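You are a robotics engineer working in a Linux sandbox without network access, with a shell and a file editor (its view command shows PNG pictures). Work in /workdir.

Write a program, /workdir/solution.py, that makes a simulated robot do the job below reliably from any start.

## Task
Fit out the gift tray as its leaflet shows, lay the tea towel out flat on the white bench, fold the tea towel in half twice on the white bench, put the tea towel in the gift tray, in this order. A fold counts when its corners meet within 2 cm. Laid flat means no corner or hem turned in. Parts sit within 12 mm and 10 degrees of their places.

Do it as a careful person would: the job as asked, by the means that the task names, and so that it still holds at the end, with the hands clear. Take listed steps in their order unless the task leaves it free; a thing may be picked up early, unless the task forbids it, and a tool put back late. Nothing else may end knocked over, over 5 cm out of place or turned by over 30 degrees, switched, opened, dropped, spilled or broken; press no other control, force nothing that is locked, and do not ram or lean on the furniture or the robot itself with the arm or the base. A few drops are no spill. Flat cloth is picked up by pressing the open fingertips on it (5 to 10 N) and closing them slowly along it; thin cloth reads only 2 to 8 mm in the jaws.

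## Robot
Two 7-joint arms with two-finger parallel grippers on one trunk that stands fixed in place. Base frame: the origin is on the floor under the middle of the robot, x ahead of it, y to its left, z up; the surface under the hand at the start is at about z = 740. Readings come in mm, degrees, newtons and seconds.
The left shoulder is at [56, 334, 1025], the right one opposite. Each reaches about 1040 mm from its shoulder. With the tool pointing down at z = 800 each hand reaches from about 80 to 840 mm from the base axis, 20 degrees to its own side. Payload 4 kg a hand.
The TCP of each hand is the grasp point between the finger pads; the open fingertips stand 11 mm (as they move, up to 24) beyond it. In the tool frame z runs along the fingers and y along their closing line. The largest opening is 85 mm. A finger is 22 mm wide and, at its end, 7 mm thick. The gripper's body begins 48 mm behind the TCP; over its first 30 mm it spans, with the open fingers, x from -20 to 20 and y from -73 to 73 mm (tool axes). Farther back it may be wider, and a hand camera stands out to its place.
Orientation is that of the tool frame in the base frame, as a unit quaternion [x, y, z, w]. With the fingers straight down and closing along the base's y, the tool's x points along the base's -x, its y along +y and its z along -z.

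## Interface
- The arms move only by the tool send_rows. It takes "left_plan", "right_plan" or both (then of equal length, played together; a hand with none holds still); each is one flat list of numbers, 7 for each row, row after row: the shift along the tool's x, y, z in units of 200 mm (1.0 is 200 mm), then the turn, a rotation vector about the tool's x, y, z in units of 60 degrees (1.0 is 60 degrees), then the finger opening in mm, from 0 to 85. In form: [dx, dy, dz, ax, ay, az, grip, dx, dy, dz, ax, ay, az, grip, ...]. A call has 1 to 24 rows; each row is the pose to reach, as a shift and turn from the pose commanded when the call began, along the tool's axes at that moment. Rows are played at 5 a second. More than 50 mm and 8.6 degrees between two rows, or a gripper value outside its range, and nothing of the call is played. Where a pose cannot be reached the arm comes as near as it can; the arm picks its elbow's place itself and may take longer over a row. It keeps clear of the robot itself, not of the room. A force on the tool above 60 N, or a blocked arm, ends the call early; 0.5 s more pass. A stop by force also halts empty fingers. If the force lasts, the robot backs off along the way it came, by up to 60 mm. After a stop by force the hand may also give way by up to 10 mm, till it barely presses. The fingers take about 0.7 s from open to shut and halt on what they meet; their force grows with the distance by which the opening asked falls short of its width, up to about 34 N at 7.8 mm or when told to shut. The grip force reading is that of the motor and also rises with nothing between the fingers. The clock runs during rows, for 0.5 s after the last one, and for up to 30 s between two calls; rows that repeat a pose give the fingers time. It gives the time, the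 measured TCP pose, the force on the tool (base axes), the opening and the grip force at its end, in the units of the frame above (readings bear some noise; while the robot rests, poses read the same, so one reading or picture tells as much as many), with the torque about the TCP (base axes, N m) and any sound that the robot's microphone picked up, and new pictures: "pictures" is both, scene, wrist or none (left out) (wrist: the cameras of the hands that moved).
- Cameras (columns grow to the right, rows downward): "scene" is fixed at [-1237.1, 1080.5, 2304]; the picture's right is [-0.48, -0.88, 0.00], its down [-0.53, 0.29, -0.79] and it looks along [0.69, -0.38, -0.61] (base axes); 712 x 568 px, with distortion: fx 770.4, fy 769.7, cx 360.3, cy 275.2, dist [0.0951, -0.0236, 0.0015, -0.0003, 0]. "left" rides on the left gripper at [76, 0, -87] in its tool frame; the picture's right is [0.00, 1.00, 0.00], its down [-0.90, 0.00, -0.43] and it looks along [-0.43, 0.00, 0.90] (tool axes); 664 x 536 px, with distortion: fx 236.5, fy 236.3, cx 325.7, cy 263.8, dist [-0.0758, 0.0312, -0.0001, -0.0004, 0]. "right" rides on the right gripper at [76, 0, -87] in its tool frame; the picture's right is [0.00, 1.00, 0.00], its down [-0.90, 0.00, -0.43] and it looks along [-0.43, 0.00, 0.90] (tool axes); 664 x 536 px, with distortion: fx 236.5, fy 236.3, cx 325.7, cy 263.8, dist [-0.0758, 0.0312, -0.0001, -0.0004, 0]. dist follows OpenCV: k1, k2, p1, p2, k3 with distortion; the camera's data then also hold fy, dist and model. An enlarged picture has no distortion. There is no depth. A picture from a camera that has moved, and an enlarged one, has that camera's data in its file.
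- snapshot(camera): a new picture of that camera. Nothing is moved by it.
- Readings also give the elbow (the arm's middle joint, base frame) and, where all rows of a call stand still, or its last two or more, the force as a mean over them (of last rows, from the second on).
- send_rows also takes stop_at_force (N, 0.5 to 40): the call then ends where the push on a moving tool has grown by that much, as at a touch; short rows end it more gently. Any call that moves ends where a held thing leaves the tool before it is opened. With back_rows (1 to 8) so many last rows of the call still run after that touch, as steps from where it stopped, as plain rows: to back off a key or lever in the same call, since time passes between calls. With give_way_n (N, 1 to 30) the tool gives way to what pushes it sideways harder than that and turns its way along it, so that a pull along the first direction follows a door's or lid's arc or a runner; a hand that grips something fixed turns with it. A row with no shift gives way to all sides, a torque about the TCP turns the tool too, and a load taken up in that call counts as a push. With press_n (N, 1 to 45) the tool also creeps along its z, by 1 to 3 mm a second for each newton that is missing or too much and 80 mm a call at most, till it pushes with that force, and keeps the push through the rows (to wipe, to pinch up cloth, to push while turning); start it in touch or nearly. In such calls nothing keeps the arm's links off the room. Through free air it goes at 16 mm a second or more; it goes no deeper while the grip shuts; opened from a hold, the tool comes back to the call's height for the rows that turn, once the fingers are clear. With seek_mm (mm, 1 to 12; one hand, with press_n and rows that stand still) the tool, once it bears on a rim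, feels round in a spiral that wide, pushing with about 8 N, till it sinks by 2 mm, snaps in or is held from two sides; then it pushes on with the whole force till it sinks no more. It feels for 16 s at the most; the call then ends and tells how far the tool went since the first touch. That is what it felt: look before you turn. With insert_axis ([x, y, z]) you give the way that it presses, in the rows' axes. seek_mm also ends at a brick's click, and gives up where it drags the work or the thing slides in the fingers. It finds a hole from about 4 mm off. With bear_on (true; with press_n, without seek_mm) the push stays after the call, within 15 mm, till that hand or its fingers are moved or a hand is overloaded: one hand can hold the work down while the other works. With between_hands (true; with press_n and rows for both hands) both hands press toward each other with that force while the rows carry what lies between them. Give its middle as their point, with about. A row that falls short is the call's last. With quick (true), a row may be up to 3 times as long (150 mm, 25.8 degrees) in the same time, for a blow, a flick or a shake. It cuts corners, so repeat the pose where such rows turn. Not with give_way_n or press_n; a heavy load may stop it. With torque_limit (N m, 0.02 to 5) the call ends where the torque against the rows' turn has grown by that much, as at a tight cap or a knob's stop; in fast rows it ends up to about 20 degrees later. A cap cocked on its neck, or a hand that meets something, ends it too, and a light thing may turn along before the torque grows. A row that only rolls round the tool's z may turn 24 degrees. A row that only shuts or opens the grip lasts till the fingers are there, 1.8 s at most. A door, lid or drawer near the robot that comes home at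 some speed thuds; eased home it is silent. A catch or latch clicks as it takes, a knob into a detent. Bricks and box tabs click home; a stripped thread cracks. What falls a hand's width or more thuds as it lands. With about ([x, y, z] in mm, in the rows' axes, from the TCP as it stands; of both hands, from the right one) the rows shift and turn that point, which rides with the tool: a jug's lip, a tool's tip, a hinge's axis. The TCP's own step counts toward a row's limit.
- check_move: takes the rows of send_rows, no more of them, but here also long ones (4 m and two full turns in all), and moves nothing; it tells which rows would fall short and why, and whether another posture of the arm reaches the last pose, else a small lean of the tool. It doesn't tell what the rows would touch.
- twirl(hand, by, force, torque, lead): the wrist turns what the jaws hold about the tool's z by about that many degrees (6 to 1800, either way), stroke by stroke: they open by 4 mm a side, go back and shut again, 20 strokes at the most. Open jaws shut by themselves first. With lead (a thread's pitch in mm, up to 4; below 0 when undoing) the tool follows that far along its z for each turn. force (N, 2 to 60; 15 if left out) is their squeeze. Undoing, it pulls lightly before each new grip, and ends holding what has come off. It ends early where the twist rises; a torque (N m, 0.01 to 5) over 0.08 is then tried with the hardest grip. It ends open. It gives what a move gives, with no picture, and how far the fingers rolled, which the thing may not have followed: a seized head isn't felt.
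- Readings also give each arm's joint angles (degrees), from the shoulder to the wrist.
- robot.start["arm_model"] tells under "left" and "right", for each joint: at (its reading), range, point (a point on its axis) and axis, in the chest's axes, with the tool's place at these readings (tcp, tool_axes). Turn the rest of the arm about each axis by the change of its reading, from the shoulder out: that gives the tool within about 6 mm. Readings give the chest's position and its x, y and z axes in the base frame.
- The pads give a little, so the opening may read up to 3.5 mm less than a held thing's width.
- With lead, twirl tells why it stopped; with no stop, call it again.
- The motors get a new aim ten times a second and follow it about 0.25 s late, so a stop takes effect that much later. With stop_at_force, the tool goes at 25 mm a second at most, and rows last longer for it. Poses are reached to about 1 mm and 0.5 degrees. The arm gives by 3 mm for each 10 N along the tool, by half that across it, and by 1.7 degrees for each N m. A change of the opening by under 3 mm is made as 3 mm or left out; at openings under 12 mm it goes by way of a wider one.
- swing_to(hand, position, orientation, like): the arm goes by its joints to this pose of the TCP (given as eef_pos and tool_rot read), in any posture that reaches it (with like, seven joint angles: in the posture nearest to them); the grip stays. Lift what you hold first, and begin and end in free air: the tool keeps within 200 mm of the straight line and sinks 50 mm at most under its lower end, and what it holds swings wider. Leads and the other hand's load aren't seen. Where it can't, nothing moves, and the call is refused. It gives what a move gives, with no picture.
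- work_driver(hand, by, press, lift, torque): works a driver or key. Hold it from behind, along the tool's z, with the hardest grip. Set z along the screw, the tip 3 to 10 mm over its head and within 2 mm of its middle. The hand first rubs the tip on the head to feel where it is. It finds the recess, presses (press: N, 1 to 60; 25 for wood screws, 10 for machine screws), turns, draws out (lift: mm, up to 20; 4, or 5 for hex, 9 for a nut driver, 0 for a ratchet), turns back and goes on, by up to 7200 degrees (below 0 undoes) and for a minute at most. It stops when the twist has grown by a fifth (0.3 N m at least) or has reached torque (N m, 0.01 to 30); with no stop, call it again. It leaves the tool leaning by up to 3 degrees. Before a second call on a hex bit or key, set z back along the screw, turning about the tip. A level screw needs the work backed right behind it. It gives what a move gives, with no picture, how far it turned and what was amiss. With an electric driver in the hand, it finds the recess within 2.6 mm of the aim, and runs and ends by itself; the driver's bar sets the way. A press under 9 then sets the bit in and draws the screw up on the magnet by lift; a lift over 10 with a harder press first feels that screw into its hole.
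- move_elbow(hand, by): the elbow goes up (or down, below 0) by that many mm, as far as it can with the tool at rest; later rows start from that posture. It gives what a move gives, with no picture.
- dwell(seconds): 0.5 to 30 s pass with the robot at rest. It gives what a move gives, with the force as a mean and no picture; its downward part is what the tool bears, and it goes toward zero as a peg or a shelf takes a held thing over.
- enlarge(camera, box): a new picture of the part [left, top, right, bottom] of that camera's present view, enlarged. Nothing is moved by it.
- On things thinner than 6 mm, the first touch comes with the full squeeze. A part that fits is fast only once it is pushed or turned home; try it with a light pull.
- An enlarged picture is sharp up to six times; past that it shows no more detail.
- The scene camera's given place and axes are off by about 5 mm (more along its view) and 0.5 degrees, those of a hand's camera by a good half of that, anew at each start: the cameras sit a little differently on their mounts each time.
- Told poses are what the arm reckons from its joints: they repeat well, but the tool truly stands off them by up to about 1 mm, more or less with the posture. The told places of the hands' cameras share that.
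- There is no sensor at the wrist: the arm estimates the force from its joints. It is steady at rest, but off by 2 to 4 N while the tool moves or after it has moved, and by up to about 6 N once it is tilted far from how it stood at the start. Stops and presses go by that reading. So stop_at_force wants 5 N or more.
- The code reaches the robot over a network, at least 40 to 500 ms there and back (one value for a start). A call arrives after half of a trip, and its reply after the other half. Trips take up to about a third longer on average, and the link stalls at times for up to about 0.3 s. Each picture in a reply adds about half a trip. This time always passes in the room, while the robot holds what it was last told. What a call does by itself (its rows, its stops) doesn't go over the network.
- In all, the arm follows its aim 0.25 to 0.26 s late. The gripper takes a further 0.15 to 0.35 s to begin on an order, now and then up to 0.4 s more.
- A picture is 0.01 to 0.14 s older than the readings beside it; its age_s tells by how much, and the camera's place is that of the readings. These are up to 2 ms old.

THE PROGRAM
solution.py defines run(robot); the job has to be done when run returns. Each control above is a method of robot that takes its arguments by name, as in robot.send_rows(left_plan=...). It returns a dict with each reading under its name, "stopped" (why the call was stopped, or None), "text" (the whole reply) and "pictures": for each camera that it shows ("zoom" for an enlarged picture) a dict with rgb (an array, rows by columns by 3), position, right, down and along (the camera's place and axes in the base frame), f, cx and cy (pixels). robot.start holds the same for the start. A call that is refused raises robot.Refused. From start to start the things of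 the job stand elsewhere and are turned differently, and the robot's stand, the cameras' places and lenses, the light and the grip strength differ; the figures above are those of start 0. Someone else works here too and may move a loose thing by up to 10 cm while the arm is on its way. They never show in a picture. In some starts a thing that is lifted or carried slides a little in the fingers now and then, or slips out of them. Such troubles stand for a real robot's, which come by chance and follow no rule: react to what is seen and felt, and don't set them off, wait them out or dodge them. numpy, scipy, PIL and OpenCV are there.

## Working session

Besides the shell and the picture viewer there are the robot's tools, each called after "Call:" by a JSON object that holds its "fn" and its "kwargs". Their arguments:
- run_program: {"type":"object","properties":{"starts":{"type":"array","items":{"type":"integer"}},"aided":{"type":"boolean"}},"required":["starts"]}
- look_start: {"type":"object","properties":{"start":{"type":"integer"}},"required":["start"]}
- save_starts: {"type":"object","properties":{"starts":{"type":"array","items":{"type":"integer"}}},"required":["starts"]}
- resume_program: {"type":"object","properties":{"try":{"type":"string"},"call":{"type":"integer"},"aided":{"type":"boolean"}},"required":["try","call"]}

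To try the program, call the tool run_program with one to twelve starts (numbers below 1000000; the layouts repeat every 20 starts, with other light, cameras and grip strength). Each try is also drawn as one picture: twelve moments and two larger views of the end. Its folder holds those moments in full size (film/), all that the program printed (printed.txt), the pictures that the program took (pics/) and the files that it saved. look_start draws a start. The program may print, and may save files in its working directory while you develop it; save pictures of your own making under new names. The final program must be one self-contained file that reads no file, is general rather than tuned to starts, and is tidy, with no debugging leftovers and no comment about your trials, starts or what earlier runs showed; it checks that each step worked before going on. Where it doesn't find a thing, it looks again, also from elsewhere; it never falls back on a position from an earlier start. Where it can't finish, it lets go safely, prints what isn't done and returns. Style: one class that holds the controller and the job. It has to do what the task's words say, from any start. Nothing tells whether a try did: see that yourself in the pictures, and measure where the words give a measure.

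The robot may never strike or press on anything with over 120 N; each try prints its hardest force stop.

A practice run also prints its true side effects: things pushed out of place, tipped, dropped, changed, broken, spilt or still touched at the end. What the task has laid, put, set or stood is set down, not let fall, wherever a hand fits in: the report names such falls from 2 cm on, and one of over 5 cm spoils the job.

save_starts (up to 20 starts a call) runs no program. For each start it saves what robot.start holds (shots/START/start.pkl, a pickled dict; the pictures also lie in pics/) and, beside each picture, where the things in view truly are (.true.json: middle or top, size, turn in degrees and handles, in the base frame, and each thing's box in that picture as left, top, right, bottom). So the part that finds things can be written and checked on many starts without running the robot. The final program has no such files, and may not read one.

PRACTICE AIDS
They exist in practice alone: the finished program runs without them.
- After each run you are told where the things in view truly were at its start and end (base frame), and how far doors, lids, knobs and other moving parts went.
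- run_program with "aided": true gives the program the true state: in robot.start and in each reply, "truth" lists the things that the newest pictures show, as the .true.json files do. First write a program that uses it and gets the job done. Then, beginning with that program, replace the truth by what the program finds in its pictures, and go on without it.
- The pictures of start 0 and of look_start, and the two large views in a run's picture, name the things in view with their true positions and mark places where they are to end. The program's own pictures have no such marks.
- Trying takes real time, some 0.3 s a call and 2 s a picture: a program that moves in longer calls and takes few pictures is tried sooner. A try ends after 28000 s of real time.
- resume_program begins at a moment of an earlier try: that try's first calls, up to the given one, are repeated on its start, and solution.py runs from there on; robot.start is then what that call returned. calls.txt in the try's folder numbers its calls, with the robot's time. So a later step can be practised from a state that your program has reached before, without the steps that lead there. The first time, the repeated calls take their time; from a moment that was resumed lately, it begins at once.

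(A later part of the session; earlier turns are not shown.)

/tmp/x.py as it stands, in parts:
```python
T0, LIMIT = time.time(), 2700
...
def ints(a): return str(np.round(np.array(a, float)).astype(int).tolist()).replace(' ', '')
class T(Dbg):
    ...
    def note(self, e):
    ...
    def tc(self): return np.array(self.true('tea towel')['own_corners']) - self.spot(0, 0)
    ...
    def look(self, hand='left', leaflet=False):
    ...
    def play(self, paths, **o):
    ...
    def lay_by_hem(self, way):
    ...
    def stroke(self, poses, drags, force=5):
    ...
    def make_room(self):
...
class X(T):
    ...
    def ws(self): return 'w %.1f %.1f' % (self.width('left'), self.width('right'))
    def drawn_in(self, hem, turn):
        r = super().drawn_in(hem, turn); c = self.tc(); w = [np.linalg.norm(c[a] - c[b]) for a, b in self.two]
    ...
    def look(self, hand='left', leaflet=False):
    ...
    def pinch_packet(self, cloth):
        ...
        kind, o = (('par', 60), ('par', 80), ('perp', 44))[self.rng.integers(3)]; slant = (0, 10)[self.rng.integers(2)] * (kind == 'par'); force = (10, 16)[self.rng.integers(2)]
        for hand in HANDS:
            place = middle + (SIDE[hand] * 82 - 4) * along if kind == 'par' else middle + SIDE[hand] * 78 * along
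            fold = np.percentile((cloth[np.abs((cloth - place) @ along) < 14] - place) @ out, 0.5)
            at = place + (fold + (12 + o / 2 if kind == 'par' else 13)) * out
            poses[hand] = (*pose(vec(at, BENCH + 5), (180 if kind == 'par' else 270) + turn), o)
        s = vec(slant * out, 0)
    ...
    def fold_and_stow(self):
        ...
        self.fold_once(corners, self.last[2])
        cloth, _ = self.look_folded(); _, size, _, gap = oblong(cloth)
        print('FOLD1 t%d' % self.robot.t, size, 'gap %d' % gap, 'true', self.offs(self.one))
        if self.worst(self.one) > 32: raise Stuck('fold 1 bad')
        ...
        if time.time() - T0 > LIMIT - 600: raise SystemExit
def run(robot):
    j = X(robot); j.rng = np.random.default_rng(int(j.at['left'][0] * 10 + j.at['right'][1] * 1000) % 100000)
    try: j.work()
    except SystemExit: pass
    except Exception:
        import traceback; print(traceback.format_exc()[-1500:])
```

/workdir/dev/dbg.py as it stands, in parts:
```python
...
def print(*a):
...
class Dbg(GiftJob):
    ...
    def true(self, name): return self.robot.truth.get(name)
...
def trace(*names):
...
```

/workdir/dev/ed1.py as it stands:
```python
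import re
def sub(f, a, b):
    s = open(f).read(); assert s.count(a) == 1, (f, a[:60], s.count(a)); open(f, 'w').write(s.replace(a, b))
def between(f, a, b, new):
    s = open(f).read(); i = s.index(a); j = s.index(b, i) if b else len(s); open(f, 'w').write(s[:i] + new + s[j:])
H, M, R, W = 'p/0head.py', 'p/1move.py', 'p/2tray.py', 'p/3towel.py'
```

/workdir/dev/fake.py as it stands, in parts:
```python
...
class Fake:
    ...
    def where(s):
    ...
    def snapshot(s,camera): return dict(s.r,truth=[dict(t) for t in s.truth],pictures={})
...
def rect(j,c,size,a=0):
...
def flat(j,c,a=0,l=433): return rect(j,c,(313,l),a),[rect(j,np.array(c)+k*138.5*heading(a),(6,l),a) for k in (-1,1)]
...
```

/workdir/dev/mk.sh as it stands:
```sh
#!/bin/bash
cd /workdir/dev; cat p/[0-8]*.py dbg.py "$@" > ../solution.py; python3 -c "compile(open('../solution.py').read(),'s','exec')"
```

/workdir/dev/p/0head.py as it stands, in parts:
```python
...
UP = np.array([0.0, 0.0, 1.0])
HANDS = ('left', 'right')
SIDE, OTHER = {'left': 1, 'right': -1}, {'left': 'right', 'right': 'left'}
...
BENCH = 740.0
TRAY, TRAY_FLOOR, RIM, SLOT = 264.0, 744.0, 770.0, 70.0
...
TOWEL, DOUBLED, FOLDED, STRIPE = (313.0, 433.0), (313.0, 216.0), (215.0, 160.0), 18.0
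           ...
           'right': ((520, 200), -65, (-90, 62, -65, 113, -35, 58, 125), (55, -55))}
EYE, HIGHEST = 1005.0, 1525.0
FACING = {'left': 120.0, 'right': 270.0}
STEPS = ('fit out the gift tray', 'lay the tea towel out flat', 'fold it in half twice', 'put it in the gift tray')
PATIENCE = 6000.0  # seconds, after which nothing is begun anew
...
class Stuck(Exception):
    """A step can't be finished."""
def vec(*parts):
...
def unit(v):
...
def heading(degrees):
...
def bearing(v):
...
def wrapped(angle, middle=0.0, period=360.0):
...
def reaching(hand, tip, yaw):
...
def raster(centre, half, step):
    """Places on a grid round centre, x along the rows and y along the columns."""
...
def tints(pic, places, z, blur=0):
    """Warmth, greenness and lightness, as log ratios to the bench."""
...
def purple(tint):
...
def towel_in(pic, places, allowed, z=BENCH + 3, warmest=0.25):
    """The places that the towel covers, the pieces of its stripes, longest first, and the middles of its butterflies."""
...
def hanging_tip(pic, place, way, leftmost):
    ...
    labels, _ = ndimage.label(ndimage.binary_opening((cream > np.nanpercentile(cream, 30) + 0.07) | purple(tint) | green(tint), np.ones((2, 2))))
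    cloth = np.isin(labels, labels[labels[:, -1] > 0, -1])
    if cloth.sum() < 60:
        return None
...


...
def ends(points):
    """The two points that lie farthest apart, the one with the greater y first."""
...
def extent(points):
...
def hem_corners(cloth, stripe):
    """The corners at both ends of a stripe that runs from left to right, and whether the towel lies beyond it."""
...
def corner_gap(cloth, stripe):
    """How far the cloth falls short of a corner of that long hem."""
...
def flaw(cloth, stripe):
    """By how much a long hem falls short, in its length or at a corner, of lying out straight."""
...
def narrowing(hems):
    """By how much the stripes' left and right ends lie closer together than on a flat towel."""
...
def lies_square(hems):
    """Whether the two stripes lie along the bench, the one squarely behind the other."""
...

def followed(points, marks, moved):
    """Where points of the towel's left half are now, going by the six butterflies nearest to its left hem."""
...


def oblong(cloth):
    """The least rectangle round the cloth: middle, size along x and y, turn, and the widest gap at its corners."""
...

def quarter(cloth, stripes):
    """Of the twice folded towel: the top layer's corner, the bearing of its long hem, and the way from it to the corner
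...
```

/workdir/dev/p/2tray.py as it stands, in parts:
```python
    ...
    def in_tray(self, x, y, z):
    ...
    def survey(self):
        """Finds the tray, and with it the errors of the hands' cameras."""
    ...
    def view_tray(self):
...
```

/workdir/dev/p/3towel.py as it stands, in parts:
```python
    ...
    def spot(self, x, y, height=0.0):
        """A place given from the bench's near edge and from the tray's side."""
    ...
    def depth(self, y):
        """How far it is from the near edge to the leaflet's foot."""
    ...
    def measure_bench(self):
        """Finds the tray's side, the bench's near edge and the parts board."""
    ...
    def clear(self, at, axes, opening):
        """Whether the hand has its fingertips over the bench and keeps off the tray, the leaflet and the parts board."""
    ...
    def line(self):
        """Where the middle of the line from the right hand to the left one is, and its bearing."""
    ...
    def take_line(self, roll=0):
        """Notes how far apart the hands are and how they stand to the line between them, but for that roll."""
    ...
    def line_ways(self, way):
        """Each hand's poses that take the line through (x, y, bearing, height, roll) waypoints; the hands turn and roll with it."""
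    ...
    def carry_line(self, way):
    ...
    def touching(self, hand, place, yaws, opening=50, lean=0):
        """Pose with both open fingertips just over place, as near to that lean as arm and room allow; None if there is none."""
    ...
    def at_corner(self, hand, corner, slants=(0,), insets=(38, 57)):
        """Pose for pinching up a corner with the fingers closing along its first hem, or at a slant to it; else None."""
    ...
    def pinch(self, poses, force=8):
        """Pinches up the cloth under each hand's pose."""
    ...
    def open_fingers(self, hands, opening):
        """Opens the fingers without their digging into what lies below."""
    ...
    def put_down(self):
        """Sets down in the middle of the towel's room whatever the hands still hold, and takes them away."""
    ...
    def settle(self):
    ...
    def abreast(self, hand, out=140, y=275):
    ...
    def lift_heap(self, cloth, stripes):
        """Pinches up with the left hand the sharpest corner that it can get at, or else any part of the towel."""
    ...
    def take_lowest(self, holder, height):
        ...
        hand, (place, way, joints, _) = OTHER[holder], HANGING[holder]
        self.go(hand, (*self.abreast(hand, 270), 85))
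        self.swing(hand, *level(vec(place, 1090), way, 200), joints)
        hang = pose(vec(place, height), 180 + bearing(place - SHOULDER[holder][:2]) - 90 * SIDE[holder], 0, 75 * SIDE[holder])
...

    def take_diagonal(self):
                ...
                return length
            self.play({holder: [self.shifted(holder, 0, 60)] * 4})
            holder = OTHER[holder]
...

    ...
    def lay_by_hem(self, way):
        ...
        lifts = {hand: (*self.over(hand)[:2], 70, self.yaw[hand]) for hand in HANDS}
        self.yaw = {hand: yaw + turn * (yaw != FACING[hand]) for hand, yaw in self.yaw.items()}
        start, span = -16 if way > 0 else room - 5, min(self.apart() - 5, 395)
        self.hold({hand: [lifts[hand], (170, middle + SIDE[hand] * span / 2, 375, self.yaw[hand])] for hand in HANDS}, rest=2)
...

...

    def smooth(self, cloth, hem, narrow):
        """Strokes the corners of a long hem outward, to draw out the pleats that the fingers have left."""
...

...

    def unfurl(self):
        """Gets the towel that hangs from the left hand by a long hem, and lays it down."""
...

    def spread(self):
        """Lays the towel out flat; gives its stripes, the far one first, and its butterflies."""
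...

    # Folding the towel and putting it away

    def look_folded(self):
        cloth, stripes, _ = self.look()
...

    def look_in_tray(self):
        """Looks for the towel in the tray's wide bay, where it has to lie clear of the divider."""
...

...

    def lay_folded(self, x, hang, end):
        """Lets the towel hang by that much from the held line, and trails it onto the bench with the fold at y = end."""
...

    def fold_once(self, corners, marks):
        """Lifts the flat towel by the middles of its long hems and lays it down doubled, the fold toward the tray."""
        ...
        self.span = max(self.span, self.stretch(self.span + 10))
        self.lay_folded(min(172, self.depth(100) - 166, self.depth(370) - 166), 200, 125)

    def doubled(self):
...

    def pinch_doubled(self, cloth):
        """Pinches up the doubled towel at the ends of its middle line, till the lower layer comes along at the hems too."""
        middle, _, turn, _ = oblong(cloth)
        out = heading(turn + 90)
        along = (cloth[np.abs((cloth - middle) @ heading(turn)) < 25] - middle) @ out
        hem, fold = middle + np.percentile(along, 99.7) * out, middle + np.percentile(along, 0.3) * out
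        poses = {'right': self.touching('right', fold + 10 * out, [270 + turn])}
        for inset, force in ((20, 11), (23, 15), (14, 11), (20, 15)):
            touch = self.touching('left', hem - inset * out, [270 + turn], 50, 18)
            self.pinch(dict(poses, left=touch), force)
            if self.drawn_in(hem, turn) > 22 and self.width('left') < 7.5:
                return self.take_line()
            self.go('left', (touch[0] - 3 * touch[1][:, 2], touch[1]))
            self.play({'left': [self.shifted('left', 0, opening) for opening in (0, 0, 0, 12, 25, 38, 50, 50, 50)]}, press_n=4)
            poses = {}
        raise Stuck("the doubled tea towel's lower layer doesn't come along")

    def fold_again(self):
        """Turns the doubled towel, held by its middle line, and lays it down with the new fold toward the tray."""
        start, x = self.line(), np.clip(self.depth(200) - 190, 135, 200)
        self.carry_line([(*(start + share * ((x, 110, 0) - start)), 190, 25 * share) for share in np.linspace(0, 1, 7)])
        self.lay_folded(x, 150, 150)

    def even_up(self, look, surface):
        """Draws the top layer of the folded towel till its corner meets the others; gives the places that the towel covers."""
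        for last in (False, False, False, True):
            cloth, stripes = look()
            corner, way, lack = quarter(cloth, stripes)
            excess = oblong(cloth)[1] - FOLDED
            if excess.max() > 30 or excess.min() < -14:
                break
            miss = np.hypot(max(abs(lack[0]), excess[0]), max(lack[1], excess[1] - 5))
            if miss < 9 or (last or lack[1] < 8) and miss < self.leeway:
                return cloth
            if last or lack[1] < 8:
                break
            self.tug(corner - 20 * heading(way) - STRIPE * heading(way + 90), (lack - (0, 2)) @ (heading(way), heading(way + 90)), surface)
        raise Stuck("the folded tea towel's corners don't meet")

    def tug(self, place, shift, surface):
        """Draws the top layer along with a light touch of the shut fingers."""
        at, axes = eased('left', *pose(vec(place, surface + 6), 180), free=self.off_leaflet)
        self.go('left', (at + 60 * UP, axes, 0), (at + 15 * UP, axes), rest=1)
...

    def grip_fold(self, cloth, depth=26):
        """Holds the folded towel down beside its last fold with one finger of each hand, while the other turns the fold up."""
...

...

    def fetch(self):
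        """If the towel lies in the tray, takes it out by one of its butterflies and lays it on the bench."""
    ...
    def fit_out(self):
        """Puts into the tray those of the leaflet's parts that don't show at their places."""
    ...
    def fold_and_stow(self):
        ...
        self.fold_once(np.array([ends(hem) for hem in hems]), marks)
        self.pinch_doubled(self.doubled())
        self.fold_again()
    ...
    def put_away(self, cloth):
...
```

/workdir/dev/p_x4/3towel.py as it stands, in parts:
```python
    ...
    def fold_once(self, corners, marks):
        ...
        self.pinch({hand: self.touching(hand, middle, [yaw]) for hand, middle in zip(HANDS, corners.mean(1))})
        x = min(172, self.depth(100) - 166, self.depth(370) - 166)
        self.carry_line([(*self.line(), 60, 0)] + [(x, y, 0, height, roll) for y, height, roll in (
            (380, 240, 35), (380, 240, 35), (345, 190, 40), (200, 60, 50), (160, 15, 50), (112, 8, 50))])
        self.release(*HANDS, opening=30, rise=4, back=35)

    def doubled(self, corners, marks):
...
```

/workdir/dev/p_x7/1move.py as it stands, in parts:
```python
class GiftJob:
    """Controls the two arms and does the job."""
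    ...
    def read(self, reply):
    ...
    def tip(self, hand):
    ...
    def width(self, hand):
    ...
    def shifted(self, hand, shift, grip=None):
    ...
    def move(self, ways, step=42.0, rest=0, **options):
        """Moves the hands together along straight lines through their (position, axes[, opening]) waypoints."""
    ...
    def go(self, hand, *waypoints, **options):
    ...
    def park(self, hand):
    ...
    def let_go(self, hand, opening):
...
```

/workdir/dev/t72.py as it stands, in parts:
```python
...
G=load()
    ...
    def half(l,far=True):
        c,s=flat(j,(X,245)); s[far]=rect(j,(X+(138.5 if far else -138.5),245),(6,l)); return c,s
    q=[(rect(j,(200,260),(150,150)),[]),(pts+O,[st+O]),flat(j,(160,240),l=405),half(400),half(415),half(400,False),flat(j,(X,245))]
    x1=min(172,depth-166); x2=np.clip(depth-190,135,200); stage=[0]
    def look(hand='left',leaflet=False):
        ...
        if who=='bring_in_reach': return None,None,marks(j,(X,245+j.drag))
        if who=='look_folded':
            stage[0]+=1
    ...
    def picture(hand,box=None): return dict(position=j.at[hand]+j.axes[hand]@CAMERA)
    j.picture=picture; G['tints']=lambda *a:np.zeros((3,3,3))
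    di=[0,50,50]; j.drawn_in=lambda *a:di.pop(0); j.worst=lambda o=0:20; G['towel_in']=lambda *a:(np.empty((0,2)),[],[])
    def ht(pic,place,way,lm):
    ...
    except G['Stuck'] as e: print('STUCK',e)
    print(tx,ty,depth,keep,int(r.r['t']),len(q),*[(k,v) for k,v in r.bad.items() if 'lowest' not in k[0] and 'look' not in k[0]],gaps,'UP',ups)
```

View /workdir/v/m.png

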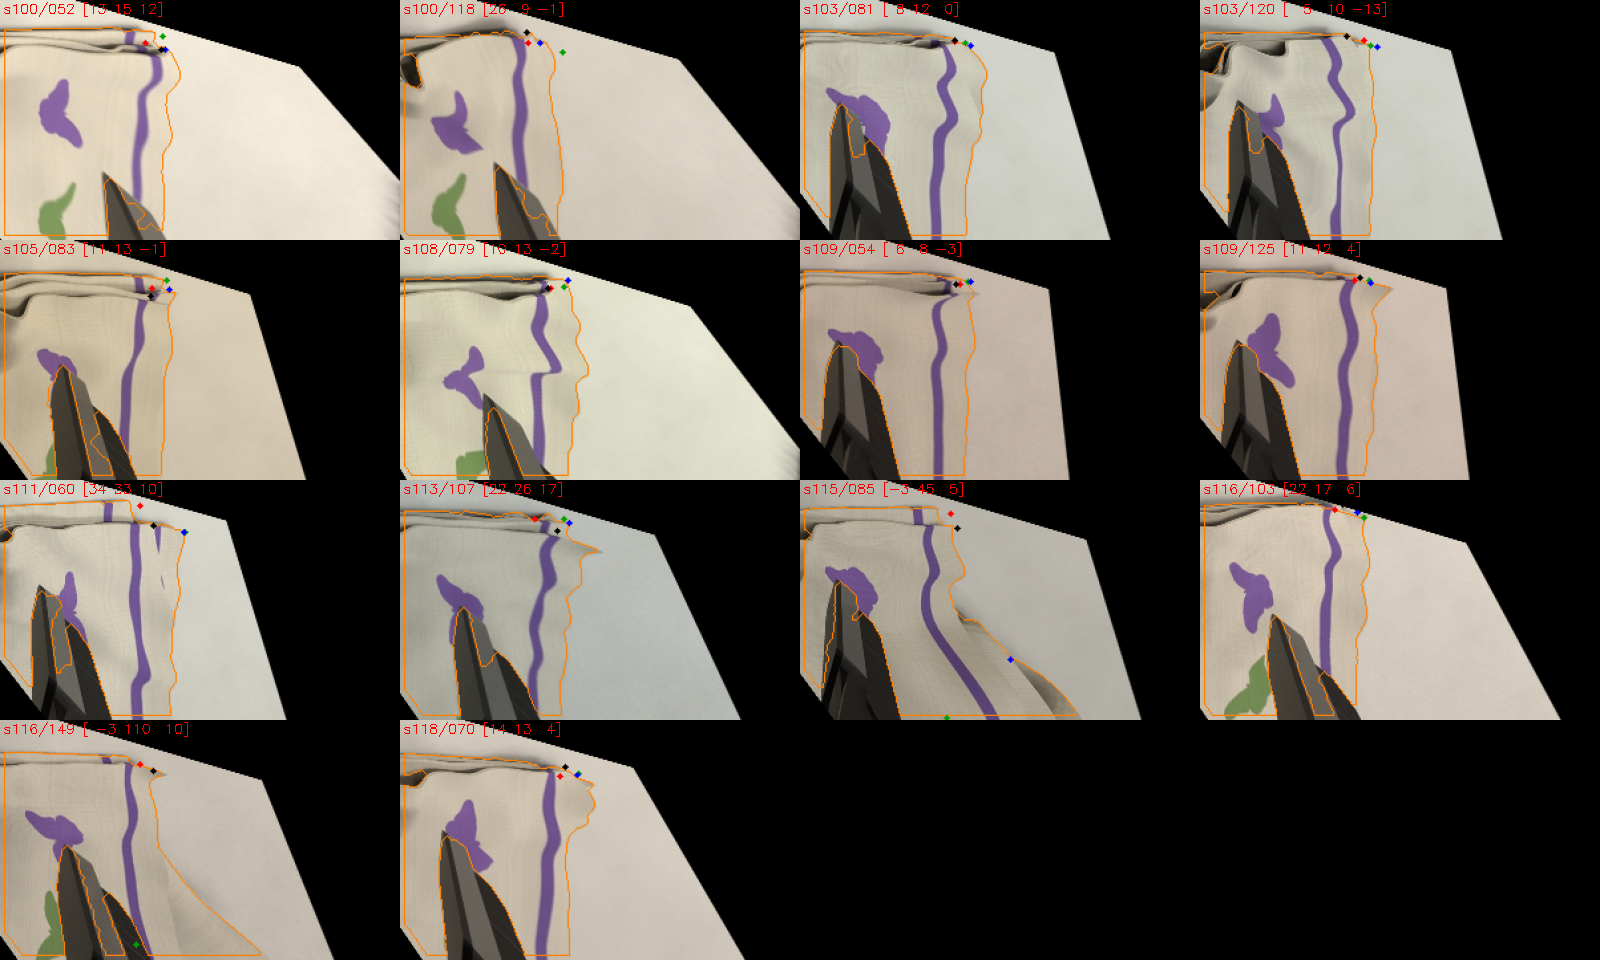

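```bash
cd /workdir/runs; grep -h "stopped" 05[678]*/log.txt | sed -E 's/#[0-9]+//; s/[0-9.]+/N/g' | sort | uniq -c | sort -rn | head; grep -B3 -A2 -E "body|forearm|blocked" 05[678]*/log.txt | cut -c1-260 | head -50; ls 058_start113; grep -h "STROKE smooth" 05[678]*/log.txt | sed -E 's/.*r\[([0-9]+),([0-9]+).*/\1/' | sort -n | tr '\n' ' '
```

```text
     27     stopped: in row N (left hand): the force on the tool changed by as much as was asked
     26     stopped: in row N (left hand): the held thing left the tool
     19     stopped: in row N (right hand): the held thing left the tool
      7     stopped: in row N (left hand): the arm was blocked
      6     stopped: in row N (right hand): the force on the tool changed by as much as was asked
      5     stopped: in row N (right hand): the arm was blocked (forearm on the other arm)
      2     stopped: in row N (right hand): the force on the tool passed its limit at N N (the readings are from after the
      2     stopped: in row N (left hand): the force on the tool passed its limit at N N (the readings are from after the 
      2     stopped = selfNread(selfNrobotNsend_rows(pictures='none', **plans, **options))['stopped']
      1     stopped: in row N (right hand): the arm was blocked (upper arm on something outside)
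056_start65/log.txt-#345 t930 !! the tea towel was lost on the way
056_start65/log.txt-   #347 short left [ 472.  298. 1306.] for [ 474.  315. 1303.] [-32.  12. -53.  50.  14. 105.  47.]
056_start65/log.txt-   #347 short right [ 462.  130. 1299.] for [ 471.  115. 1299.] [ 41.  21. -14.  46.   6.  78.  40.]
056_start65/log.txt:   #348 stopped: in row 9 (left hand): the arm was blocked
056_start65/log.txt-#353 t951 lookl [127,235] a-7 []  m5 | 0.19 [[166,298,1],[228,290,1],[112,287,4],[144,277,1]] [62,33,30,116,55,85]
056_start65/log.txt-#357   pinch l [132,104] y69 l0 z0 w4.5>4.0
--
056_start70/log.txt-#431 t1088 !! the tea towel was lost on the way
056_start70/log.txt-   #433 short left [ 469.  290. 1306.] for [ 474.  315. 1303.] [-36.  13. -60.  51.  14. 104.  46.]
056_start70/log.txt-   #433 short right [ 462.  130. 1298.] for [ 471.  115. 1299.] [ 28.  24. -42.  45.  23.  80.  33.]
056_start70/log.txt:   #434 stopped: in row 6 (left hand): the arm was blocked
056_start70/log.txt-   #436 short left [ 399.  359. 1322.] for [ 399.  359. 1355.] [-46.   9. -48.  47.   2. 118.  62.]
056_start70/log.txt-   #436 short right [ 391.  199. 1328.] for [ 392.  200. 1348.] [ 58.  39. -35.   1.  35. 109.  32.]
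--
056_start71/log.txt-#179 t403 !! the tea towel was lost on the way
056_start71/log.txt-   #181 short left [ 468.  284. 1305.] for [ 474.  315. 1303.] [-33.  12. -55.  52.  12. 104.  47.]
056_start71/log.txt-   #181 short right [ 460.  133. 1298.] for [ 471.  115. 1299.] [ 43.  20. -10.  46.   4.  78.  41.]
056_start71/log.txt:   #182 stopped: in row 4 (left hand): the arm was blocked
056_start71/log.txt-   #184 short left [ 464.  313. 1322.] for [ 464.  313. 1357.] [-20.  17. -33.  37.   4. 118.  54.]
056_start71/log.txt-   #184 short right [ 462.  162. 1329.] for [ 462.  162. 1354.] [ 50.  39.  -8.   2.   7. 106.  40.]
--
056_start73/log.txt-      stretch 305 -> 314
056_start73/log.txt-#332 t787 lookl [304,410] a3 ['404/24', '404/24'] n[3,15] m14 | 0.9 [[25,411,1],[64,0,1],[361,27,1],[337,433,1]] [412,406,312,298,510,511]
056_start73/log.txt-      STROKE smooth l[50,398]+[-4,16] r[70,19]+[-11,-17]
056_start73/log.txt:   #335 stopped: in row 4 (right hand): the arm was blocked (forearm on the robot's body)
056_start73/log.txt-#339 t803 lookl [306,414] a3 ['404/24', '408/20'] n[2,12] m14 | 0.93 [[23,416,1],[69,-3,1],[362,27,1],[337,433,1]] [421,406,314,294,515,511]
056_start73/log.txt-      STROKE smooth l[320,417]+[0,16] r[342,37]+[15,-13]
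--
057_start45/log.txt-      swing False r[76,18,40,106,-2,63,27]
057_start45/log.txt-   #445 stopped: in row 5 (right hand): the force on the tool passed its limit at 64 N (the readings are from after the
057_start45/log.txt-   refused swing_to it found no way there; nothing moved
057_start45/log.txt:   #446 stopped: in row 3 (right hand): the arm was blocked (hand on the other arm)
057_start45/log.txt-      swing False l[38,30,-9,74,15,82,-59]
057_start45/log.txt-#447 t1024 lookl [249,357] a0 ['319/109', '331/97'] n[56,74] m8 | 0.8 [[249,47,1],[258,471,1],[47,478,16],[53,67,12]] [424,411,197,211,476,453]
057_start45/log.txt:   #448 stopped: in row 2 (right hand): the arm was blocked (forearm on the other arm)
057_start45/log.txt-#448 t1026 !! the hands don't get down to the bench
057_start45/log.txt:   #449 stopped: in row 1 (right hand): the arm was blocked (forearm on the other arm)
057_start45/log.txt:   #450 stopped: in row 1 (right hand): the arm was blocked (forearm on the other arm)
057_start45/log.txt-   refused swing_to it found no way there; nothing moved
057_start45/log.txt:   #451 stopped: in row 1 (right hand): the arm was blocked (forearm on the other arm)
057_start45/log.txt-      swing False r[84,30,44,88,1,79,24]
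057_start45/log.txt:   #452 stopped: in row 2 (right hand): the arm was blocked (forearm on the other arm)
057_start45/log.txt-#455 t1040 lookl [251,430] a0 ['423/5', '408/20'] n[55,77] m10 | 0.8 [[249,47,1],[258,471,1],[47,478,16],[53,67,12]] [424,411,197,211,476,453]
057_start45/log.txt-   #459 stopped: in row 6 (right hand): the held thing left the tool
--
057_start54/log.txt-      LAY -1
057_start54/log.txt-      stretch 333 -> 350
057_start54/log.txt-#310 t765 fetch () -> None
057_start54/log.txt:   #311 stopped: in row 11 (left hand): the arm was blocked (hand on the other arm)
057_start54/log.txt:   #312 stopped: (left hand): the arm was blocked (hand on the other arm)
calls.txt
cap001_searchtray.pkl
cap002_survey.pkl
cap003_survey.pkl
cap004_survey.pkl
cap005_survey.pkl
cap006_survey.pkl
cap007_survey.pkl
cap008_survey.pkl
cap009_viewtray.pkl
cap010_finddivider.pkl
cap011_finddivider.pkl
cap012_finddivider.pkl
cap013_fitindivider.pkl
cap014_viewtray.pkl
cap015_findbox.pkl
cap016_measurebox.pkl
cap017_measurebox.pkl
cap018_fitinbox.pkl
cap019_viewtray.pkl
cap020_findbox.pkl
cap021_measurebox.pkl
cap022_measurebox.pkl
cap023_fitinbox.pkl
cap024_viewtray.pkl
cap025_findbox.pkl
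cap026_measurebox.pkl
cap027_measurebox.pkl
cap028_fitinbox.pkl
cap029_viewtray.pkl
cap030_viewtray.pkl
cap031_measurebench.pkl
cap032_look.pkl
cap033_lowestpoint.pkl
cap034_lowestpoint.pkl
cap035_lowestpoint.pkl
cap036_lowestpoint.pkl
cap037_lowestpoint.pkl
cap038_lowestpoint.pkl
cap039_lowestpoint.pkl
cap040_lowestpoint.pkl
cap041_lowestpoint.pkl
cap042_look.pkl
cap043_look.pkl
cap044_look.pkl
cap045_look.pkl
cap046_look.pkl
cap047_look.pkl
cap048_look.pkl
cap049_look.pkl
cap050_lowestpoint.pkl
cap051_lowestpoint.pkl
cap052_lowestpoint.pkl
cap053_lowestpoint.pkl
cap054_lowestpoint.pkl
cap055_look.pkl
cap056_look.pkl
cap057_look.pkl
cap058_look.pkl
cap059_look.pkl
cap060_cornercut.pkl
cap061_cornercut.pkl
cap062_cornercut.pkl
cap063_cornercut.pkl
cap064_cornercut.pkl
cap065_cornercut.pkl
cap066_cornercut.pkl
cap067_look.pkl
cap068_look.pkl
cap069_viewtray.pkl
cap070_drawnin.pkl
cap071_hang.pkl
cap072_look.pkl
cap073_down.pkl
cap074_shut.pkl
cap075_shut.pkl
cap076_viewtray.pkl
cap077_viewtray.pkl
cap078_look.pkl
cap079_lowestpoint.pkl
cap080_lowestpoint.pkl
cap081_lowestpoint.pkl
cap082_lowestpoint.pkl
cap083_lowestpoint.pkl
cap084_lowestpoint.pkl
cap085_lowestpoint.pkl
cap086_lowestpoint.pkl
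cap087_lowestpoint.pkl
cap088_lowestpoint.pkl
cap089_look.pkl
cap090_look.pkl
cap091_look.pkl
cap092_look.pkl
cap093_look.pkl
cap094_look.pkl
cap095_look.pkl
cap096_cornercut.pkl
cap097_cornercut.pkl
cap098_cornercut.pkl
cap099_cornercut.pkl
cap100_cornercut.pkl
cap101_cornercut.pkl
cap102_look.pkl
cap103_look.pkl
cap104_viewtray.pkl
cap105_drawnin.pkl
cap106_hang.pkl
cap107_open.pkl
cap108_open.pkl
cap109_shut.pkl
cap110_hang.pkl
cap111_look.pkl
cap112_down.pkl
cap113_shut.pkl
cap114_shut.pkl
cap115_viewtray.pkl
cap116_viewtray.pkl
cap117_look.pkl
cap118_lowestpoint.pkl
cap119_lowestpoint.pkl
cap120_lowestpoint.pkl
cap121_lowestpoint.pkl
cap122_lowestpoint.pkl
cap123_lowestpoint.pkl
cap124_lowestpoint.pkl
cap125_lowestpoint.pkl
cap126_lowestpoint.pkl
film
film.png
log.txt
pics
printed.txt
solution.py
21 28 34 37 38 38 38 39 40 41 42 43 45 46 47 49 49 49 54 57 58 65 68 70 291 295 297 297 302 302 302 309 309 311 313 313 314 315 315 315 316 316 318 318 318 319 319 319 320 321 323 324 324 324 325 325 327 328 328 328 331 333 342 
```

```bash
cd /workdir/dev; cat fake.py
```

```text
"""Ideal robot that follows rows; reports poses that the arm model finds hard."""
import sys,pickle,os,numpy as np
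from caps import *
START=pickle.load(open('/workdir/shots/0/start.pkl','rb'))
class Fake:
    class Refused(Exception): pass
    def __init__(s):
        s.start=dict(START); s.r={k:v for k,v in START.items()}; s.r['stopped']=None; s.r['pictures']={}; s.r['t']=0; s.bad={}; s.truth=[]
        s.r['right_elbow']=[0,0,2000]; s.r['left_joint angles']=s.r['right_joint angles']=[0,20,0,0,0,0,0]
    def where(s):
        f=sys._getframe(2); n=[]
        while f: n.append((f.f_code.co_name,f.f_lineno)); f=f.f_back
        n=[a for a in n if a[0] not in ('call','play','move','go','hold','traced','<module>','<listcomp>','<dictcomp>','draw_pair','press','pinch','release','nip','stroke','st1','pl','bear','carry_line','where')]
        return '%s:%d'%(n+[('top',0)])[0]
    def send_rows(s,**k):
        for h in HANDS:
            if h+'_plan' not in k: continue
            rows=np.reshape(k[h+'_plan'],(-1,7)); at=vec(s.r[h+'_eef_pos']); R=Rotation.from_quat(s.r[h+'_tool_rot']).as_matrix(); pa,pR=at,R; q=3 if k.get('quick') else 1
            assert len(rows)<=24
            for r in rows:
                a,A=at+R@r[:3]*200,R@turned(r[3:6]*60)
                assert np.linalg.norm(a-pa)<=50*q and np.degrees(Rotation.from_matrix(pR.T@A).magnitude())<=8.6*q and 0<=r[6]<=85,(s.where(),a-pa,r[6]); pa,pR=a,A
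                v,tw=strain(h,a,A,704),twist(h,a,A)
                if v>15 or abs(tw)>150 or a[2]<745: key=(s.where(),h[0]); s.bad[key]=max(s.bad.get(key,(0,)),(int(v),int(tw),a.astype(int).tolist()))
            s.r[h+'_eef_pos'],s.r[h+'_tool_rot'],s.r[h+'_grip_width']=a,Rotation.from_matrix(A).as_quat(),max(r[6],2.5)
        s.r['t']+=len(rows)/5+0.8
        return dict(s.r)
    def swing_to(s,hand,position,orientation,like=None): s.r[hand+'_eef_pos'],s.r[hand+'_tool_rot']=position,orientation; return dict(s.r)
    def dwell(s,seconds): s.r['t']+=seconds; return dict(s.r)
    def move_elbow(s,**k): return dict(s.r)
    def snapshot(s,camera): return dict(s.r,truth=[dict(t) for t in s.truth],pictures={})
    def enlarge(s,camera,box): return s.snapshot(camera)
def rect(j,c,size,a=0):
    g=raster((0,0),np.array(size)/2,2).reshape(-1,2); return j.spot(*c)[:2]+g[:,:1]*heading(a)+g[:,1:]*heading(a+90)
def flat(j,c,a=0,l=433): return rect(j,c,(313,l),a),[rect(j,np.array(c)+k*138.5*heading(a),(6,l),a) for k in (-1,1)]
LAYOUTS=((380,-130,340),(380,20,370),(430,-130,330),(430,-30,340),(480,-80,400),(480,20,345))
def load():
    os.chdir('/tmp'); G={}; exec(open('/workdir/solution.py').read(),G); G['print']=lambda *a:None; return G
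```

```bash
cd /workdir/dev; cp -r p p_058; cat > /tmp/e.py <<'E'
from ed1 import *
sub(H, "    cloth = np.isin(labels, labels[labels[:, -1] > 0, -1])\n",
 "    # The towel comes in from above; a sliver along the left border is the room behind it.\n    cloth = np.isin(labels, np.intersect1d(labels[:, -1], labels[:-14])) & (labels > 0)\n")
sub(H, "def followed(points, marks, moved):", '''def astray(hem, other):
    """The ways from a stripe's left and right ends to where they belong, going by the other stripe."""
    left, right = ends(other)
    along = unit(left - right)
    across = heading(bearing(along) + 90)
    middle = (left + right) / 2 + (TOWEL[0] - 2 * STRIPE) * across * np.sign((hem.mean(0) - left) @ across)
    return middle + np.outer((0.5, -0.5), TOWEL[1] * along) - ends(hem)


def followed(points, marks, moved):''')
sub(H, "def quarter(cloth, stripes):", '''def pinched_layers(pic, place, turn):
    """For the far and the near side of a pinch at the doubled towel's short hems: how far the upper layer
    is drawn in, and how far the lower layer sticks out from under it."""
    tint = tints(pic, place + raster((0, 0), (185, 60), 1) @ (heading(turn), heading(turn + 90)), BENCH + 3, 0.8)
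    found = []
    for side in (tint[270:], tint[100::-1]):
        stripe = purple(side) & (side[..., 2] > -1.3)
        hem = np.flatnonzero(stripe.sum(0) > 3).max(initial=30)
        band = slice(max(hem - 30, 0), max(hem - 15, 1))
        row = np.argmax(stripe[:, band].mean(1) > 0.3) + 3
        profile = np.median(np.nan_to_num(side[:, band]), 1)
        fall = ndimage.gaussian_filter1d(profile[:, 0] + 0.7 * profile[:, 1], 1.5, order=1) * (ndimage.minimum_filter1d(profile[:, 2], 9) > -0.7)
        found.append((TOWEL[0] / 2 - STRIPE - 85 - row, np.argmin(vec(fall[row + 10:row + 46], 0)) + 10 - STRIPE))
    return np.transpose(found)


def quarter(cloth, stripes):''')

# hand over
sub(W, "        self.go(hand, (*self.abreast(hand, 270), 85))\n", "        self.go(hand, self.abreast(hand, 270), (*self.abreast(hand, 270), 85))\n")
sub(W, "self.shifted(holder, 0, 60)] * 4", "self.shifted(holder, 0, 48)] * 4")
# yaw for the lay
sub(W, """        self.yaw = {hand: yaw + turn * (yaw != FACING[hand]) for hand, yaw in self.yaw.items()}
""", """        for hand in HANDS:
            if self.yaw[hand] != FACING[hand]:
                askew = wrapped(self.yaw[hand] + turn + 5 * way * SIDE[hand], 0, 180)
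                self.yaw[hand] += turn - askew * (abs(askew) < 55)
""")
between(W, "    def smooth(self, cloth, hem, narrow):", "    def unfurl(self):", '''    def smooth(self, cloth, hem, ways):
        """Strokes the corners of a long hem outward along those ways, to draw out the pleats that the fingers have left."""
        poses, drags = {}, {}
        for (hand, (point, along, across)), way in zip(hem_corners(cloth, hem)[0].items(), ways):
            outward = np.sign(hem[:, 0].mean() - cloth[:, 0].mean()), SIDE[hand]
            drags[hand] = outward * np.where(way * outward > 3, way * outward + 3, 1)
            goals = (self.touching(hand, point + inset * heading(along) + STRIPE * heading(across) + share * drags[hand],
                                   [wrapped(across, 180, 180), 180], 0) for share in (1, 0.6) for inset in (12, 24, 36))
            goal = next(filter(None, goals), None)
            poses[hand] = goal and (goal[0] - vec(drags[hand], 0), *goal[1:])
        self.stroke(poses, drags)

    def shake_out(self):
        """Works each hand's fingers over the bench, in case that the towel has caught on them."""
        for hand in HANDS:
            self.park(OTHER[hand])
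            over = [reaching(hand, self.spot(190, 220, height), 180) for height in (520, 120)]
            self.go(hand, self.shifted(hand, 200 * UP), *over)
            self.play({hand: [self.shifted(hand, 0, opening) for opening in np.repeat((12, 50, 12, 36), 5)]})
            self.go(hand, over[0])

''')
between(W, "    def spread(self):", "    # Folding the towel and putting it away", '''    def find_towel(self, leaflet):
        try:
            return self.look(leaflet=leaflet)
        except Stuck:
            self.shake_out()
            self.fetch()
            return self.look(leaflet=leaflet)

    def stroke_out(self, cloth, hems, strokes):
        """Smooths a hem whose corners lie face up but astray, unless that has stopped helping; tells whether it did."""
        flaws = [flaw(cloth, hem) for hem in hems]
        for k in np.argsort(-np.maximum(flaws, 8), kind='stable'):
            ways = astray(hems[k], hems[1 - k])
            miss = np.linalg.norm(ways, axis=1).max()
            helps = len(strokes) < 6 and all(flaws[k] + miss < was - 4 for hem, was in strokes if hem == k)
            if helps and miss < 58 and flaws[1 - k] < 26 and corner_gap(cloth, hems[k]) < 12 and (flaws[k] > 5 or k == 0):
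                strokes.append((k, flaws[k] + miss))
                self.smooth(cloth, hems[k], ways)
                return True
        return False

    def lay_again(self, cloth, hems, lays):
        """Takes the towel by a long hem, rather the far one, and lays it down anew; tells whether a hem was fit for that."""
        for hem in hems[:2 * (len(lays) < 8)]:
            corners, beyond = hem_corners(cloth, hem)
            way = -1 if beyond else 1
            insets = (57, 38) if 7 < corner_gap(cloth, hem) or lays[-1:] == [way] else (38, 57)
            poses = {hand: self.at_corner(hand, corners[hand], insets=insets) for hand in HANDS}
            if flaw(cloth, hem) < 37 + 10 * way and lays[-3:].count(way) < 2 + (way > 0) and all(poses.values()):
                lays.append(way)
                self.pinch(poses)
                self.lay_by_hem(way)
                return True
        return False

    def spread(self):
        """Lays the towel out flat; gives its stripes, the far one first, and its butterflies."""
        lays, strokes, squared, nudged = [], [], 0, False
        for count in range(70):
            if self.reply['t'] > 1.2 * PATIENCE:
                break
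            cloth, stripes, marks = self.find_towel(count < 2 or nudged)
            hems = sorted((stripe for stripe in stripes[:2] if extent(stripe) > 280), key=lambda stripe: -stripe[:, 0].mean())
            laid = len(hems) == 2 and abs(bearing(np.subtract(*ends(max(hems, key=extent)))) - 90) < 10
            if laid and lies_square(hems):
                if max(*(flaw(cloth, hem) for hem in hems), narrowing(hems).max() - 4) < np.interp(squared, (0, 3, 10, 20), (5, 8, 8.5, 12)):
                    return hems, marks
                squared += 1
            nudged = count > 0 and not self.room_made and min(self.depth(0), self.depth(TOWEL[1])) < 318
            if nudged:
                self.room_made, self.groove = True, 0.4
                self.make_room()
                continue
            try:
                if laid and self.stroke_out(cloth, hems, strokes):
                    continue
                strokes.clear()
                if not self.lay_again(cloth, hems, lays):
                    lays.clear()
                    self.lift_heap(cloth, stripes)
                    self.unfurl()
            except Stuck as trouble:
                self.note(trouble)
                self.put_down()
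        raise Stuck("the tea towel isn't laid flat")

''')
between(W, "    def look_folded(self):", "    def look_in_tray(self):", "")
between(W, "    def lay_folded(self, x, hang, end):", "    def fold_once(self", '''    def lay_folded(self, x, hang):
        """Lets the towel hang by that much from the held line, and trails it onto the bench with the fold toward the tray."""
        self.carry_line([(x, 330, 0, hang + 35, 60), (x, 410, 0, hang + 18, 70)])
        self.settle()
        self.carry_line([(x, 295, 0, hang - 22, 65), (x, FOLD + 40, 0, 25, 50), (x, FOLD, 0, 9, 50)])

''')
sub(W, """        self.lay_folded(min(172, self.depth(100) - 166, self.depth(370) - 166), 200, 125)
""", """        x = min(172, self.depth(100) - 166, self.depth(370) - 166)
        self.lay_folded(x, 200)
        self.open_fingers(HANDS, 31)
        self.move(self.line_ways([(x, FOLD - 22, 0, 40, 48), (x, FOLD - 22, 0, 140, 25)]))
""")
sub(H, "EYE, HIGHEST = ", "FOLD = 126.0  # how far from the tray's side the folds are laid\nEYE, HIGHEST = ")
sub(W, """        cloth, _ = self.look_folded()
        _, size, _, gap""", """        cloth = self.look()[0]
        cloth = cloth[cloth[:, 1] > self.side + 24]
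        _, size, _, gap""")
between(W, "    def drawn_in(self, hem, turn):", "    def tug(self", '''    def pinch_doubled(self, cloth):
        """Pinches up the doubled towel at the ends of its middle line, till both layers come along alike at the hems."""
        middle, _, turn, _ = oblong(cloth)
        out = heading(turn + 90)
        along = (cloth[np.abs((cloth - middle) @ heading(turn)) < 25] - middle) @ out
        hem, fold = middle + np.percentile(along, 99.7) * out, middle + np.percentile(along, 0.3) * out
        poses = {'right': self.touching('right', fold + 10 * out, [270 + turn])}
        for count, (opening, inset, force) in enumerate(self.pinches()):
            touch = self.touching('left', hem - inset * out, [270 + turn], opening, 18)
            self.pinch(dict(poses, left=touch), force)
            if self.alike(count, turn):
                return self.take_line()
            # Opened wide under a light press, the fingers stroke both layers flat again.
            self.go('left', (touch[0] - 3 * touch[1][:, 2], touch[1]))
            self.play({'left': [self.shifted('left', 0, gap) for gap in vec(0, 0, np.linspace(0, 85, 8), 85, 85)]}, press_n=7)
            self.go('left', self.shifted('left', 30 * UP))
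            poses = {}
        raise Stuck("the doubled tea towel's layers don't come along alike")

    def pinches(self):
        return [(40, 20, 11), (46, 18, 14)] * 4

    def alike(self, count, turn):
        drawn, laps = pinched_layers(self.picture('left'), self.tip('left')[:2], turn)
        return max(*laps, drawn.sum() - 38) < 9.5 + count / 2 and 2.95 - count / 12 < self.width('left') < 7.5

    def fold_again(self):
        """Turns the doubled towel, held by its middle line, lays it down folded and opens the fingers round the new fold."""
        start, x = self.line(), np.clip(self.depth(200) - 190, 135, 200)
        self.carry_line([(*(start + share * ((x, 110, 0) - start)), 190, 25 * share) for share in np.linspace(0, 1, 7)])
        self.lay_folded(x, 150)
        self.work_upper_fingers((14, 28, 42, 42, 42))
        self.settle()
        places = raster(self.tip('left')[:2] + (-40, 160), (90, 150), 1.5)
        cloth, _, _ = towel_in(self.picture('left'), places, True, BENCH + 6)
        if not len(cloth) or not 105 < np.percentile(cloth[:, 1], 99) - self.tip('left')[1] < 175:
            raise Stuck("the twice folded tea towel's layers have come apart")

    def work_upper_fingers(self, openings, deeper=0):
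        """Moves only the upper fingers, so that the lower ones stay under the fold."""
        upward = {hand: self.axes[hand][:, 1] * np.sign(self.axes[hand][2, 1]) for hand in HANDS}
        self.play({hand: [self.shifted(hand, upward[hand] * (opening - self.grip[hand]) / 2 + (0, deeper, 0), opening) for opening in openings]
                   for hand in HANDS})

    def even_up(self):
        """Draws the top layer of the towel in the tray till its corner meets the others."""
        for last in (False, False, False, True):
            cloth, stripes = self.look_in_tray()
            corner, way, lack = quarter(cloth, stripes)
            excess = oblong(cloth)[1] - FOLDED
            if excess.max() > 30 or excess.min() < -14:
                break
            miss = np.hypot(max(abs(lack[0]), excess[0]), max(lack[1], excess[1] - 9))
            if miss < 13 or (last or lack[1] < 8) and miss < self.leeway:
                return
            if last or lack[1] < 8:
                break
            self.tug(corner - 20 * heading(way) - STRIPE * heading(way + 90), (lack - (0, 5)) @ (heading(way), heading(way + 90)))
        raise Stuck("the folded tea towel's corners don't meet")

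''')
sub(W, "def tug(self, place, shift, surface):", "def tug(self, place, shift):")
sub(W, "vec(place, surface + 6)", "vec(place, TRAY_FLOOR + 6)")
between(W, "    def grip_fold(self", "    def fetch(self):", '''    def put_away(self):
        """Takes the folded towel by its last fold and draws it over the boxes into the tray's wide bay."""
        self.work_upper_fingers((42, 32, 21, 10, 0, 0, 0), 4)
        x, bay = self.line()[0], ((215, 236, 15), (190, 164, 15), (81, 165, 15), (14, 122, 10), (-51, 55, 3), (-94, 15, 0))
        self.carry_line([(x, FOLD + 40, 0, 30, 50), (x, 243, 0, 125, 45), (x, 270, 0, 185, 45), (x, 270, 0, 236, 35)])
        self.carry_line([(*(self.in_tray(0, y, 0) - self.spot(0, 0))[:2], self.skew, height, roll) for y, height, roll in bay])
        # The fold sinks away from the finger that stays over the layers.
        rows = ((0, 0, 0), (4, 0, 14), (8, 0, 22), (11, 0, 28), (11, 0, 28), (11, 10, 28), (11, 35, 28), (11, 65, 28), (11, 95, 28))
        self.play({hand: [self.shifted(hand, vec(-y * heading(self.skew + 90), z), opening) for y, z, opening in rows] for hand in HANDS})

''')
between(W, "        self.pinch_doubled(self.doubled())", "", '''        cloth = self.doubled()
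        self.view_tray()
        self.pinch_doubled(cloth)
        self.fold_again()
        self.done = 3
        self.put_away()
        self.even_up()
        self.done = 4

    def work(self):
        self.survey()
        self.fit_out()
        self.measure_bench()
        for goes_left in range(11, -1, -1):
            try:
                if self.done:
                    self.fetch()
                    self.fit_out()
                return self.fold_and_stow()
            except Stuck as trouble:
                self.note(trouble)
                self.put_down()
                if self.reply['t'] > PATIENCE or not goes_left:
                    raise

    def give_up(self):
        """Sets down whatever the hands hold and takes them clear."""
        if self.done:
            self.put_down()
        for hand in filter(self.holding, HANDS):
            self.go(hand, self.shifted(hand, UP * (BENCH - self.tip(hand)[2])), step=12, stop_at_force=12)
            self.let_go(hand, min(85, self.width(hand) + 12))
        for hand in HANDS:
            self.park(hand)
''')
open('p/9run.py', 'w').write('''

def run(robot):
    job = GiftJob(robot)
    try:
        job.work()
    except (Stuck, robot.Refused) as trouble:
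        print(f"Stopped: {trouble}. Not done: {', '.join(STEPS[job.done:])}.")
        job.give_up()
''')
E
PYTHONPATH=. python3 /tmp/e.py; cat > g8.py <<'E'
LIMIT = 3300
trace('fetch', 'shake_out', 'tug')
class X(T):
    def offs(self, order, n=2):
        c = self.tc(); return ' '.join(ints(c[a, :n] - c[b, :n]) for a, b in order)
    def worst(self, order=None):
        c = self.tc(); return max(np.linalg.norm(c[a] - c[b]) for a, b in order or self.one + self.two)
    def stack(self):
        c = self.tc(); return 'worst %d stack %s z %s top %d' % (self.worst(), ints(c[self.layers[1:], :2] - c[self.layers[0], :2]), ints(c[self.layers, 2]), self.true('tea towel')['top_z'] - 740)
    def spread(self):
        hems, marks = super().spread(); corners = np.array([ends(hem) for hem in hems]); c = self.tc()
        k = [[np.argmin(np.linalg.norm(c[:, :2] + self.spot(0, 0)[:2] - p, axis=1)) for p in row] for row in corners]
        self.one = [(k[0][1], k[0][0]), (k[1][1], k[1][0])]; self.two = [(k[1][0], k[0][0]), (k[1][1], k[0][1])]
        self.layers = [k[0][0], k[0][1], k[1][1], k[1][0]]
        print('FLAT t%d foot' % self.robot.t, self.foot * (100, 1), self.true('tea towel')['lies_open'])
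        return hems, marks
    def doubled(self):
        try: return super().doubled()
        finally: print('FOLD1 t%d' % self.robot.t, 'true', self.offs(self.one))
    def pinches(self):
        self.extra = 4 * int(self.rng.integers(3) > 0)
        for k in range(self.extra + 8):
            self.par = (int(self.rng.choice((32, 40, 40, 48))), int(self.rng.choice((14, 20, 26))), int(self.rng.choice((11, 18))))
            if k: self.robot.tag = 'reset'; self.robot.snapshot(camera='left'); print('      reset', self.offs(self.one), ints([np.linalg.norm(self.tc()[a] - self.tc()[b]) for a, b in self.two]))
            yield self.par
    def alike(self, count, turn):
        drawn, laps = pinched_layers(self.picture('left'), self.tip('left')[:2], turn); c = self.tc(); n = count - self.extra
        ok = max(*laps, drawn.sum() - 38) < 9.5 + max(n, 0) / 2 and 2.95 - max(n, 0) / 12 < self.width('left') < 7.5
        print('#%d TRIAL %d' % (self.robot.calls, count), self.par, 'drawn', ints(drawn), 'laps', ints(laps), 'true', ints([np.linalg.norm(c[a] - c[b]) for a, b in self.two]), self.offs(self.one), 'w %.1f>%.1f' % (self.w['left'], self.width('left')), 'OK' * ok)
        return ok and n >= 0
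    def fold_again(self):
        try: super().fold_again()
        finally: print('FOLD2 #%d t%d' % (self.robot.calls, self.robot.t), self.stack())
    def look_in_tray(self):
        try:
            cloth, stripes = super().look_in_tray(); seen = 'excess ' + ints(oblong(cloth)[1] - FOLDED)
            seen += ' lack ' + ints(quarter(cloth, stripes)[2]); return cloth, stripes
        except Stuck as e: seen = 'REFUSED'; raise
        finally: print('STOWED #%d t%d' % (self.robot.calls, self.robot.t), self.stack(), seen)
    def fold_and_stow(self):
        super().fold_and_stow(); print('DONE t%d' % self.robot.t)
        if time.time() - T0 < LIMIT - 900: self.done = 3; raise Stuck('once more')
def run(robot):
    j = X(robot); j.rng = np.random.default_rng(int(j.at['left'][0] * 10 + j.at['right'][1] * 1000) % 100000)
    try: j.work()
    except SystemExit: pass
    except Exception:
        import traceback; print(traceback.format_exc()[-1500:])
E
cat fbase.py g8.py > /tmp/x.py; ./mk.sh /tmp/x.py
python3 - <<'E'
s=open('t72.py').read()
s=s.replace("if who=='look_folded':","if who=='doubled':")
s=s.replace("di=[0,50,50]; j.drawn_in=lambda *a:di.pop(0); j.worst=lambda o=0:20; G['towel_in']=lambda *a:(np.empty((0,2)),[],[])","di=[20,5,5,5,5,5,5,5,5]; G['pinched_layers']=lambda *a:np.array([[18,18],[di.pop(0),0]]); j.worst=lambda o=0:20; G['towel_in']=lambda *a:(rect(j,(x2,200),(216,140)),[],[])")
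s=s.replace("j.picture=picture;","j.picture=picture; j.width=lambda h:max(3.5,j.reply[h+'_grip_width']); j.w=dict(left=3,right=3);")
s=s.replace("flat(j,(160,240),l=405),half(400)","flat(j,(160,240),l=390),half(400)")
s=s.replace("    print(tx,ty,depth","    j.shake_out(); j.give_up()\n    print(tx,ty,depth")
open('t74.py','w').write(s)
E
python3 t74.py 2>&1 | cut -c1-420
```

```text
Traceback (most recent call last):
  File "/workdir/dev/t74.py", line 58, in <module>
    try: j.fold_and_stow()
         ~~~~~~~~~~~~~~~^^
  File "<string>", line 1718, in fold_and_stow
  File "<string>", line 1523, in fold_and_stow
  File "<string>", line 1422, in pinch_doubled
  File "<string>", line 1706, in alike
TypeError: can't multiply sequence by non-int of type 'numpy.bool'
```

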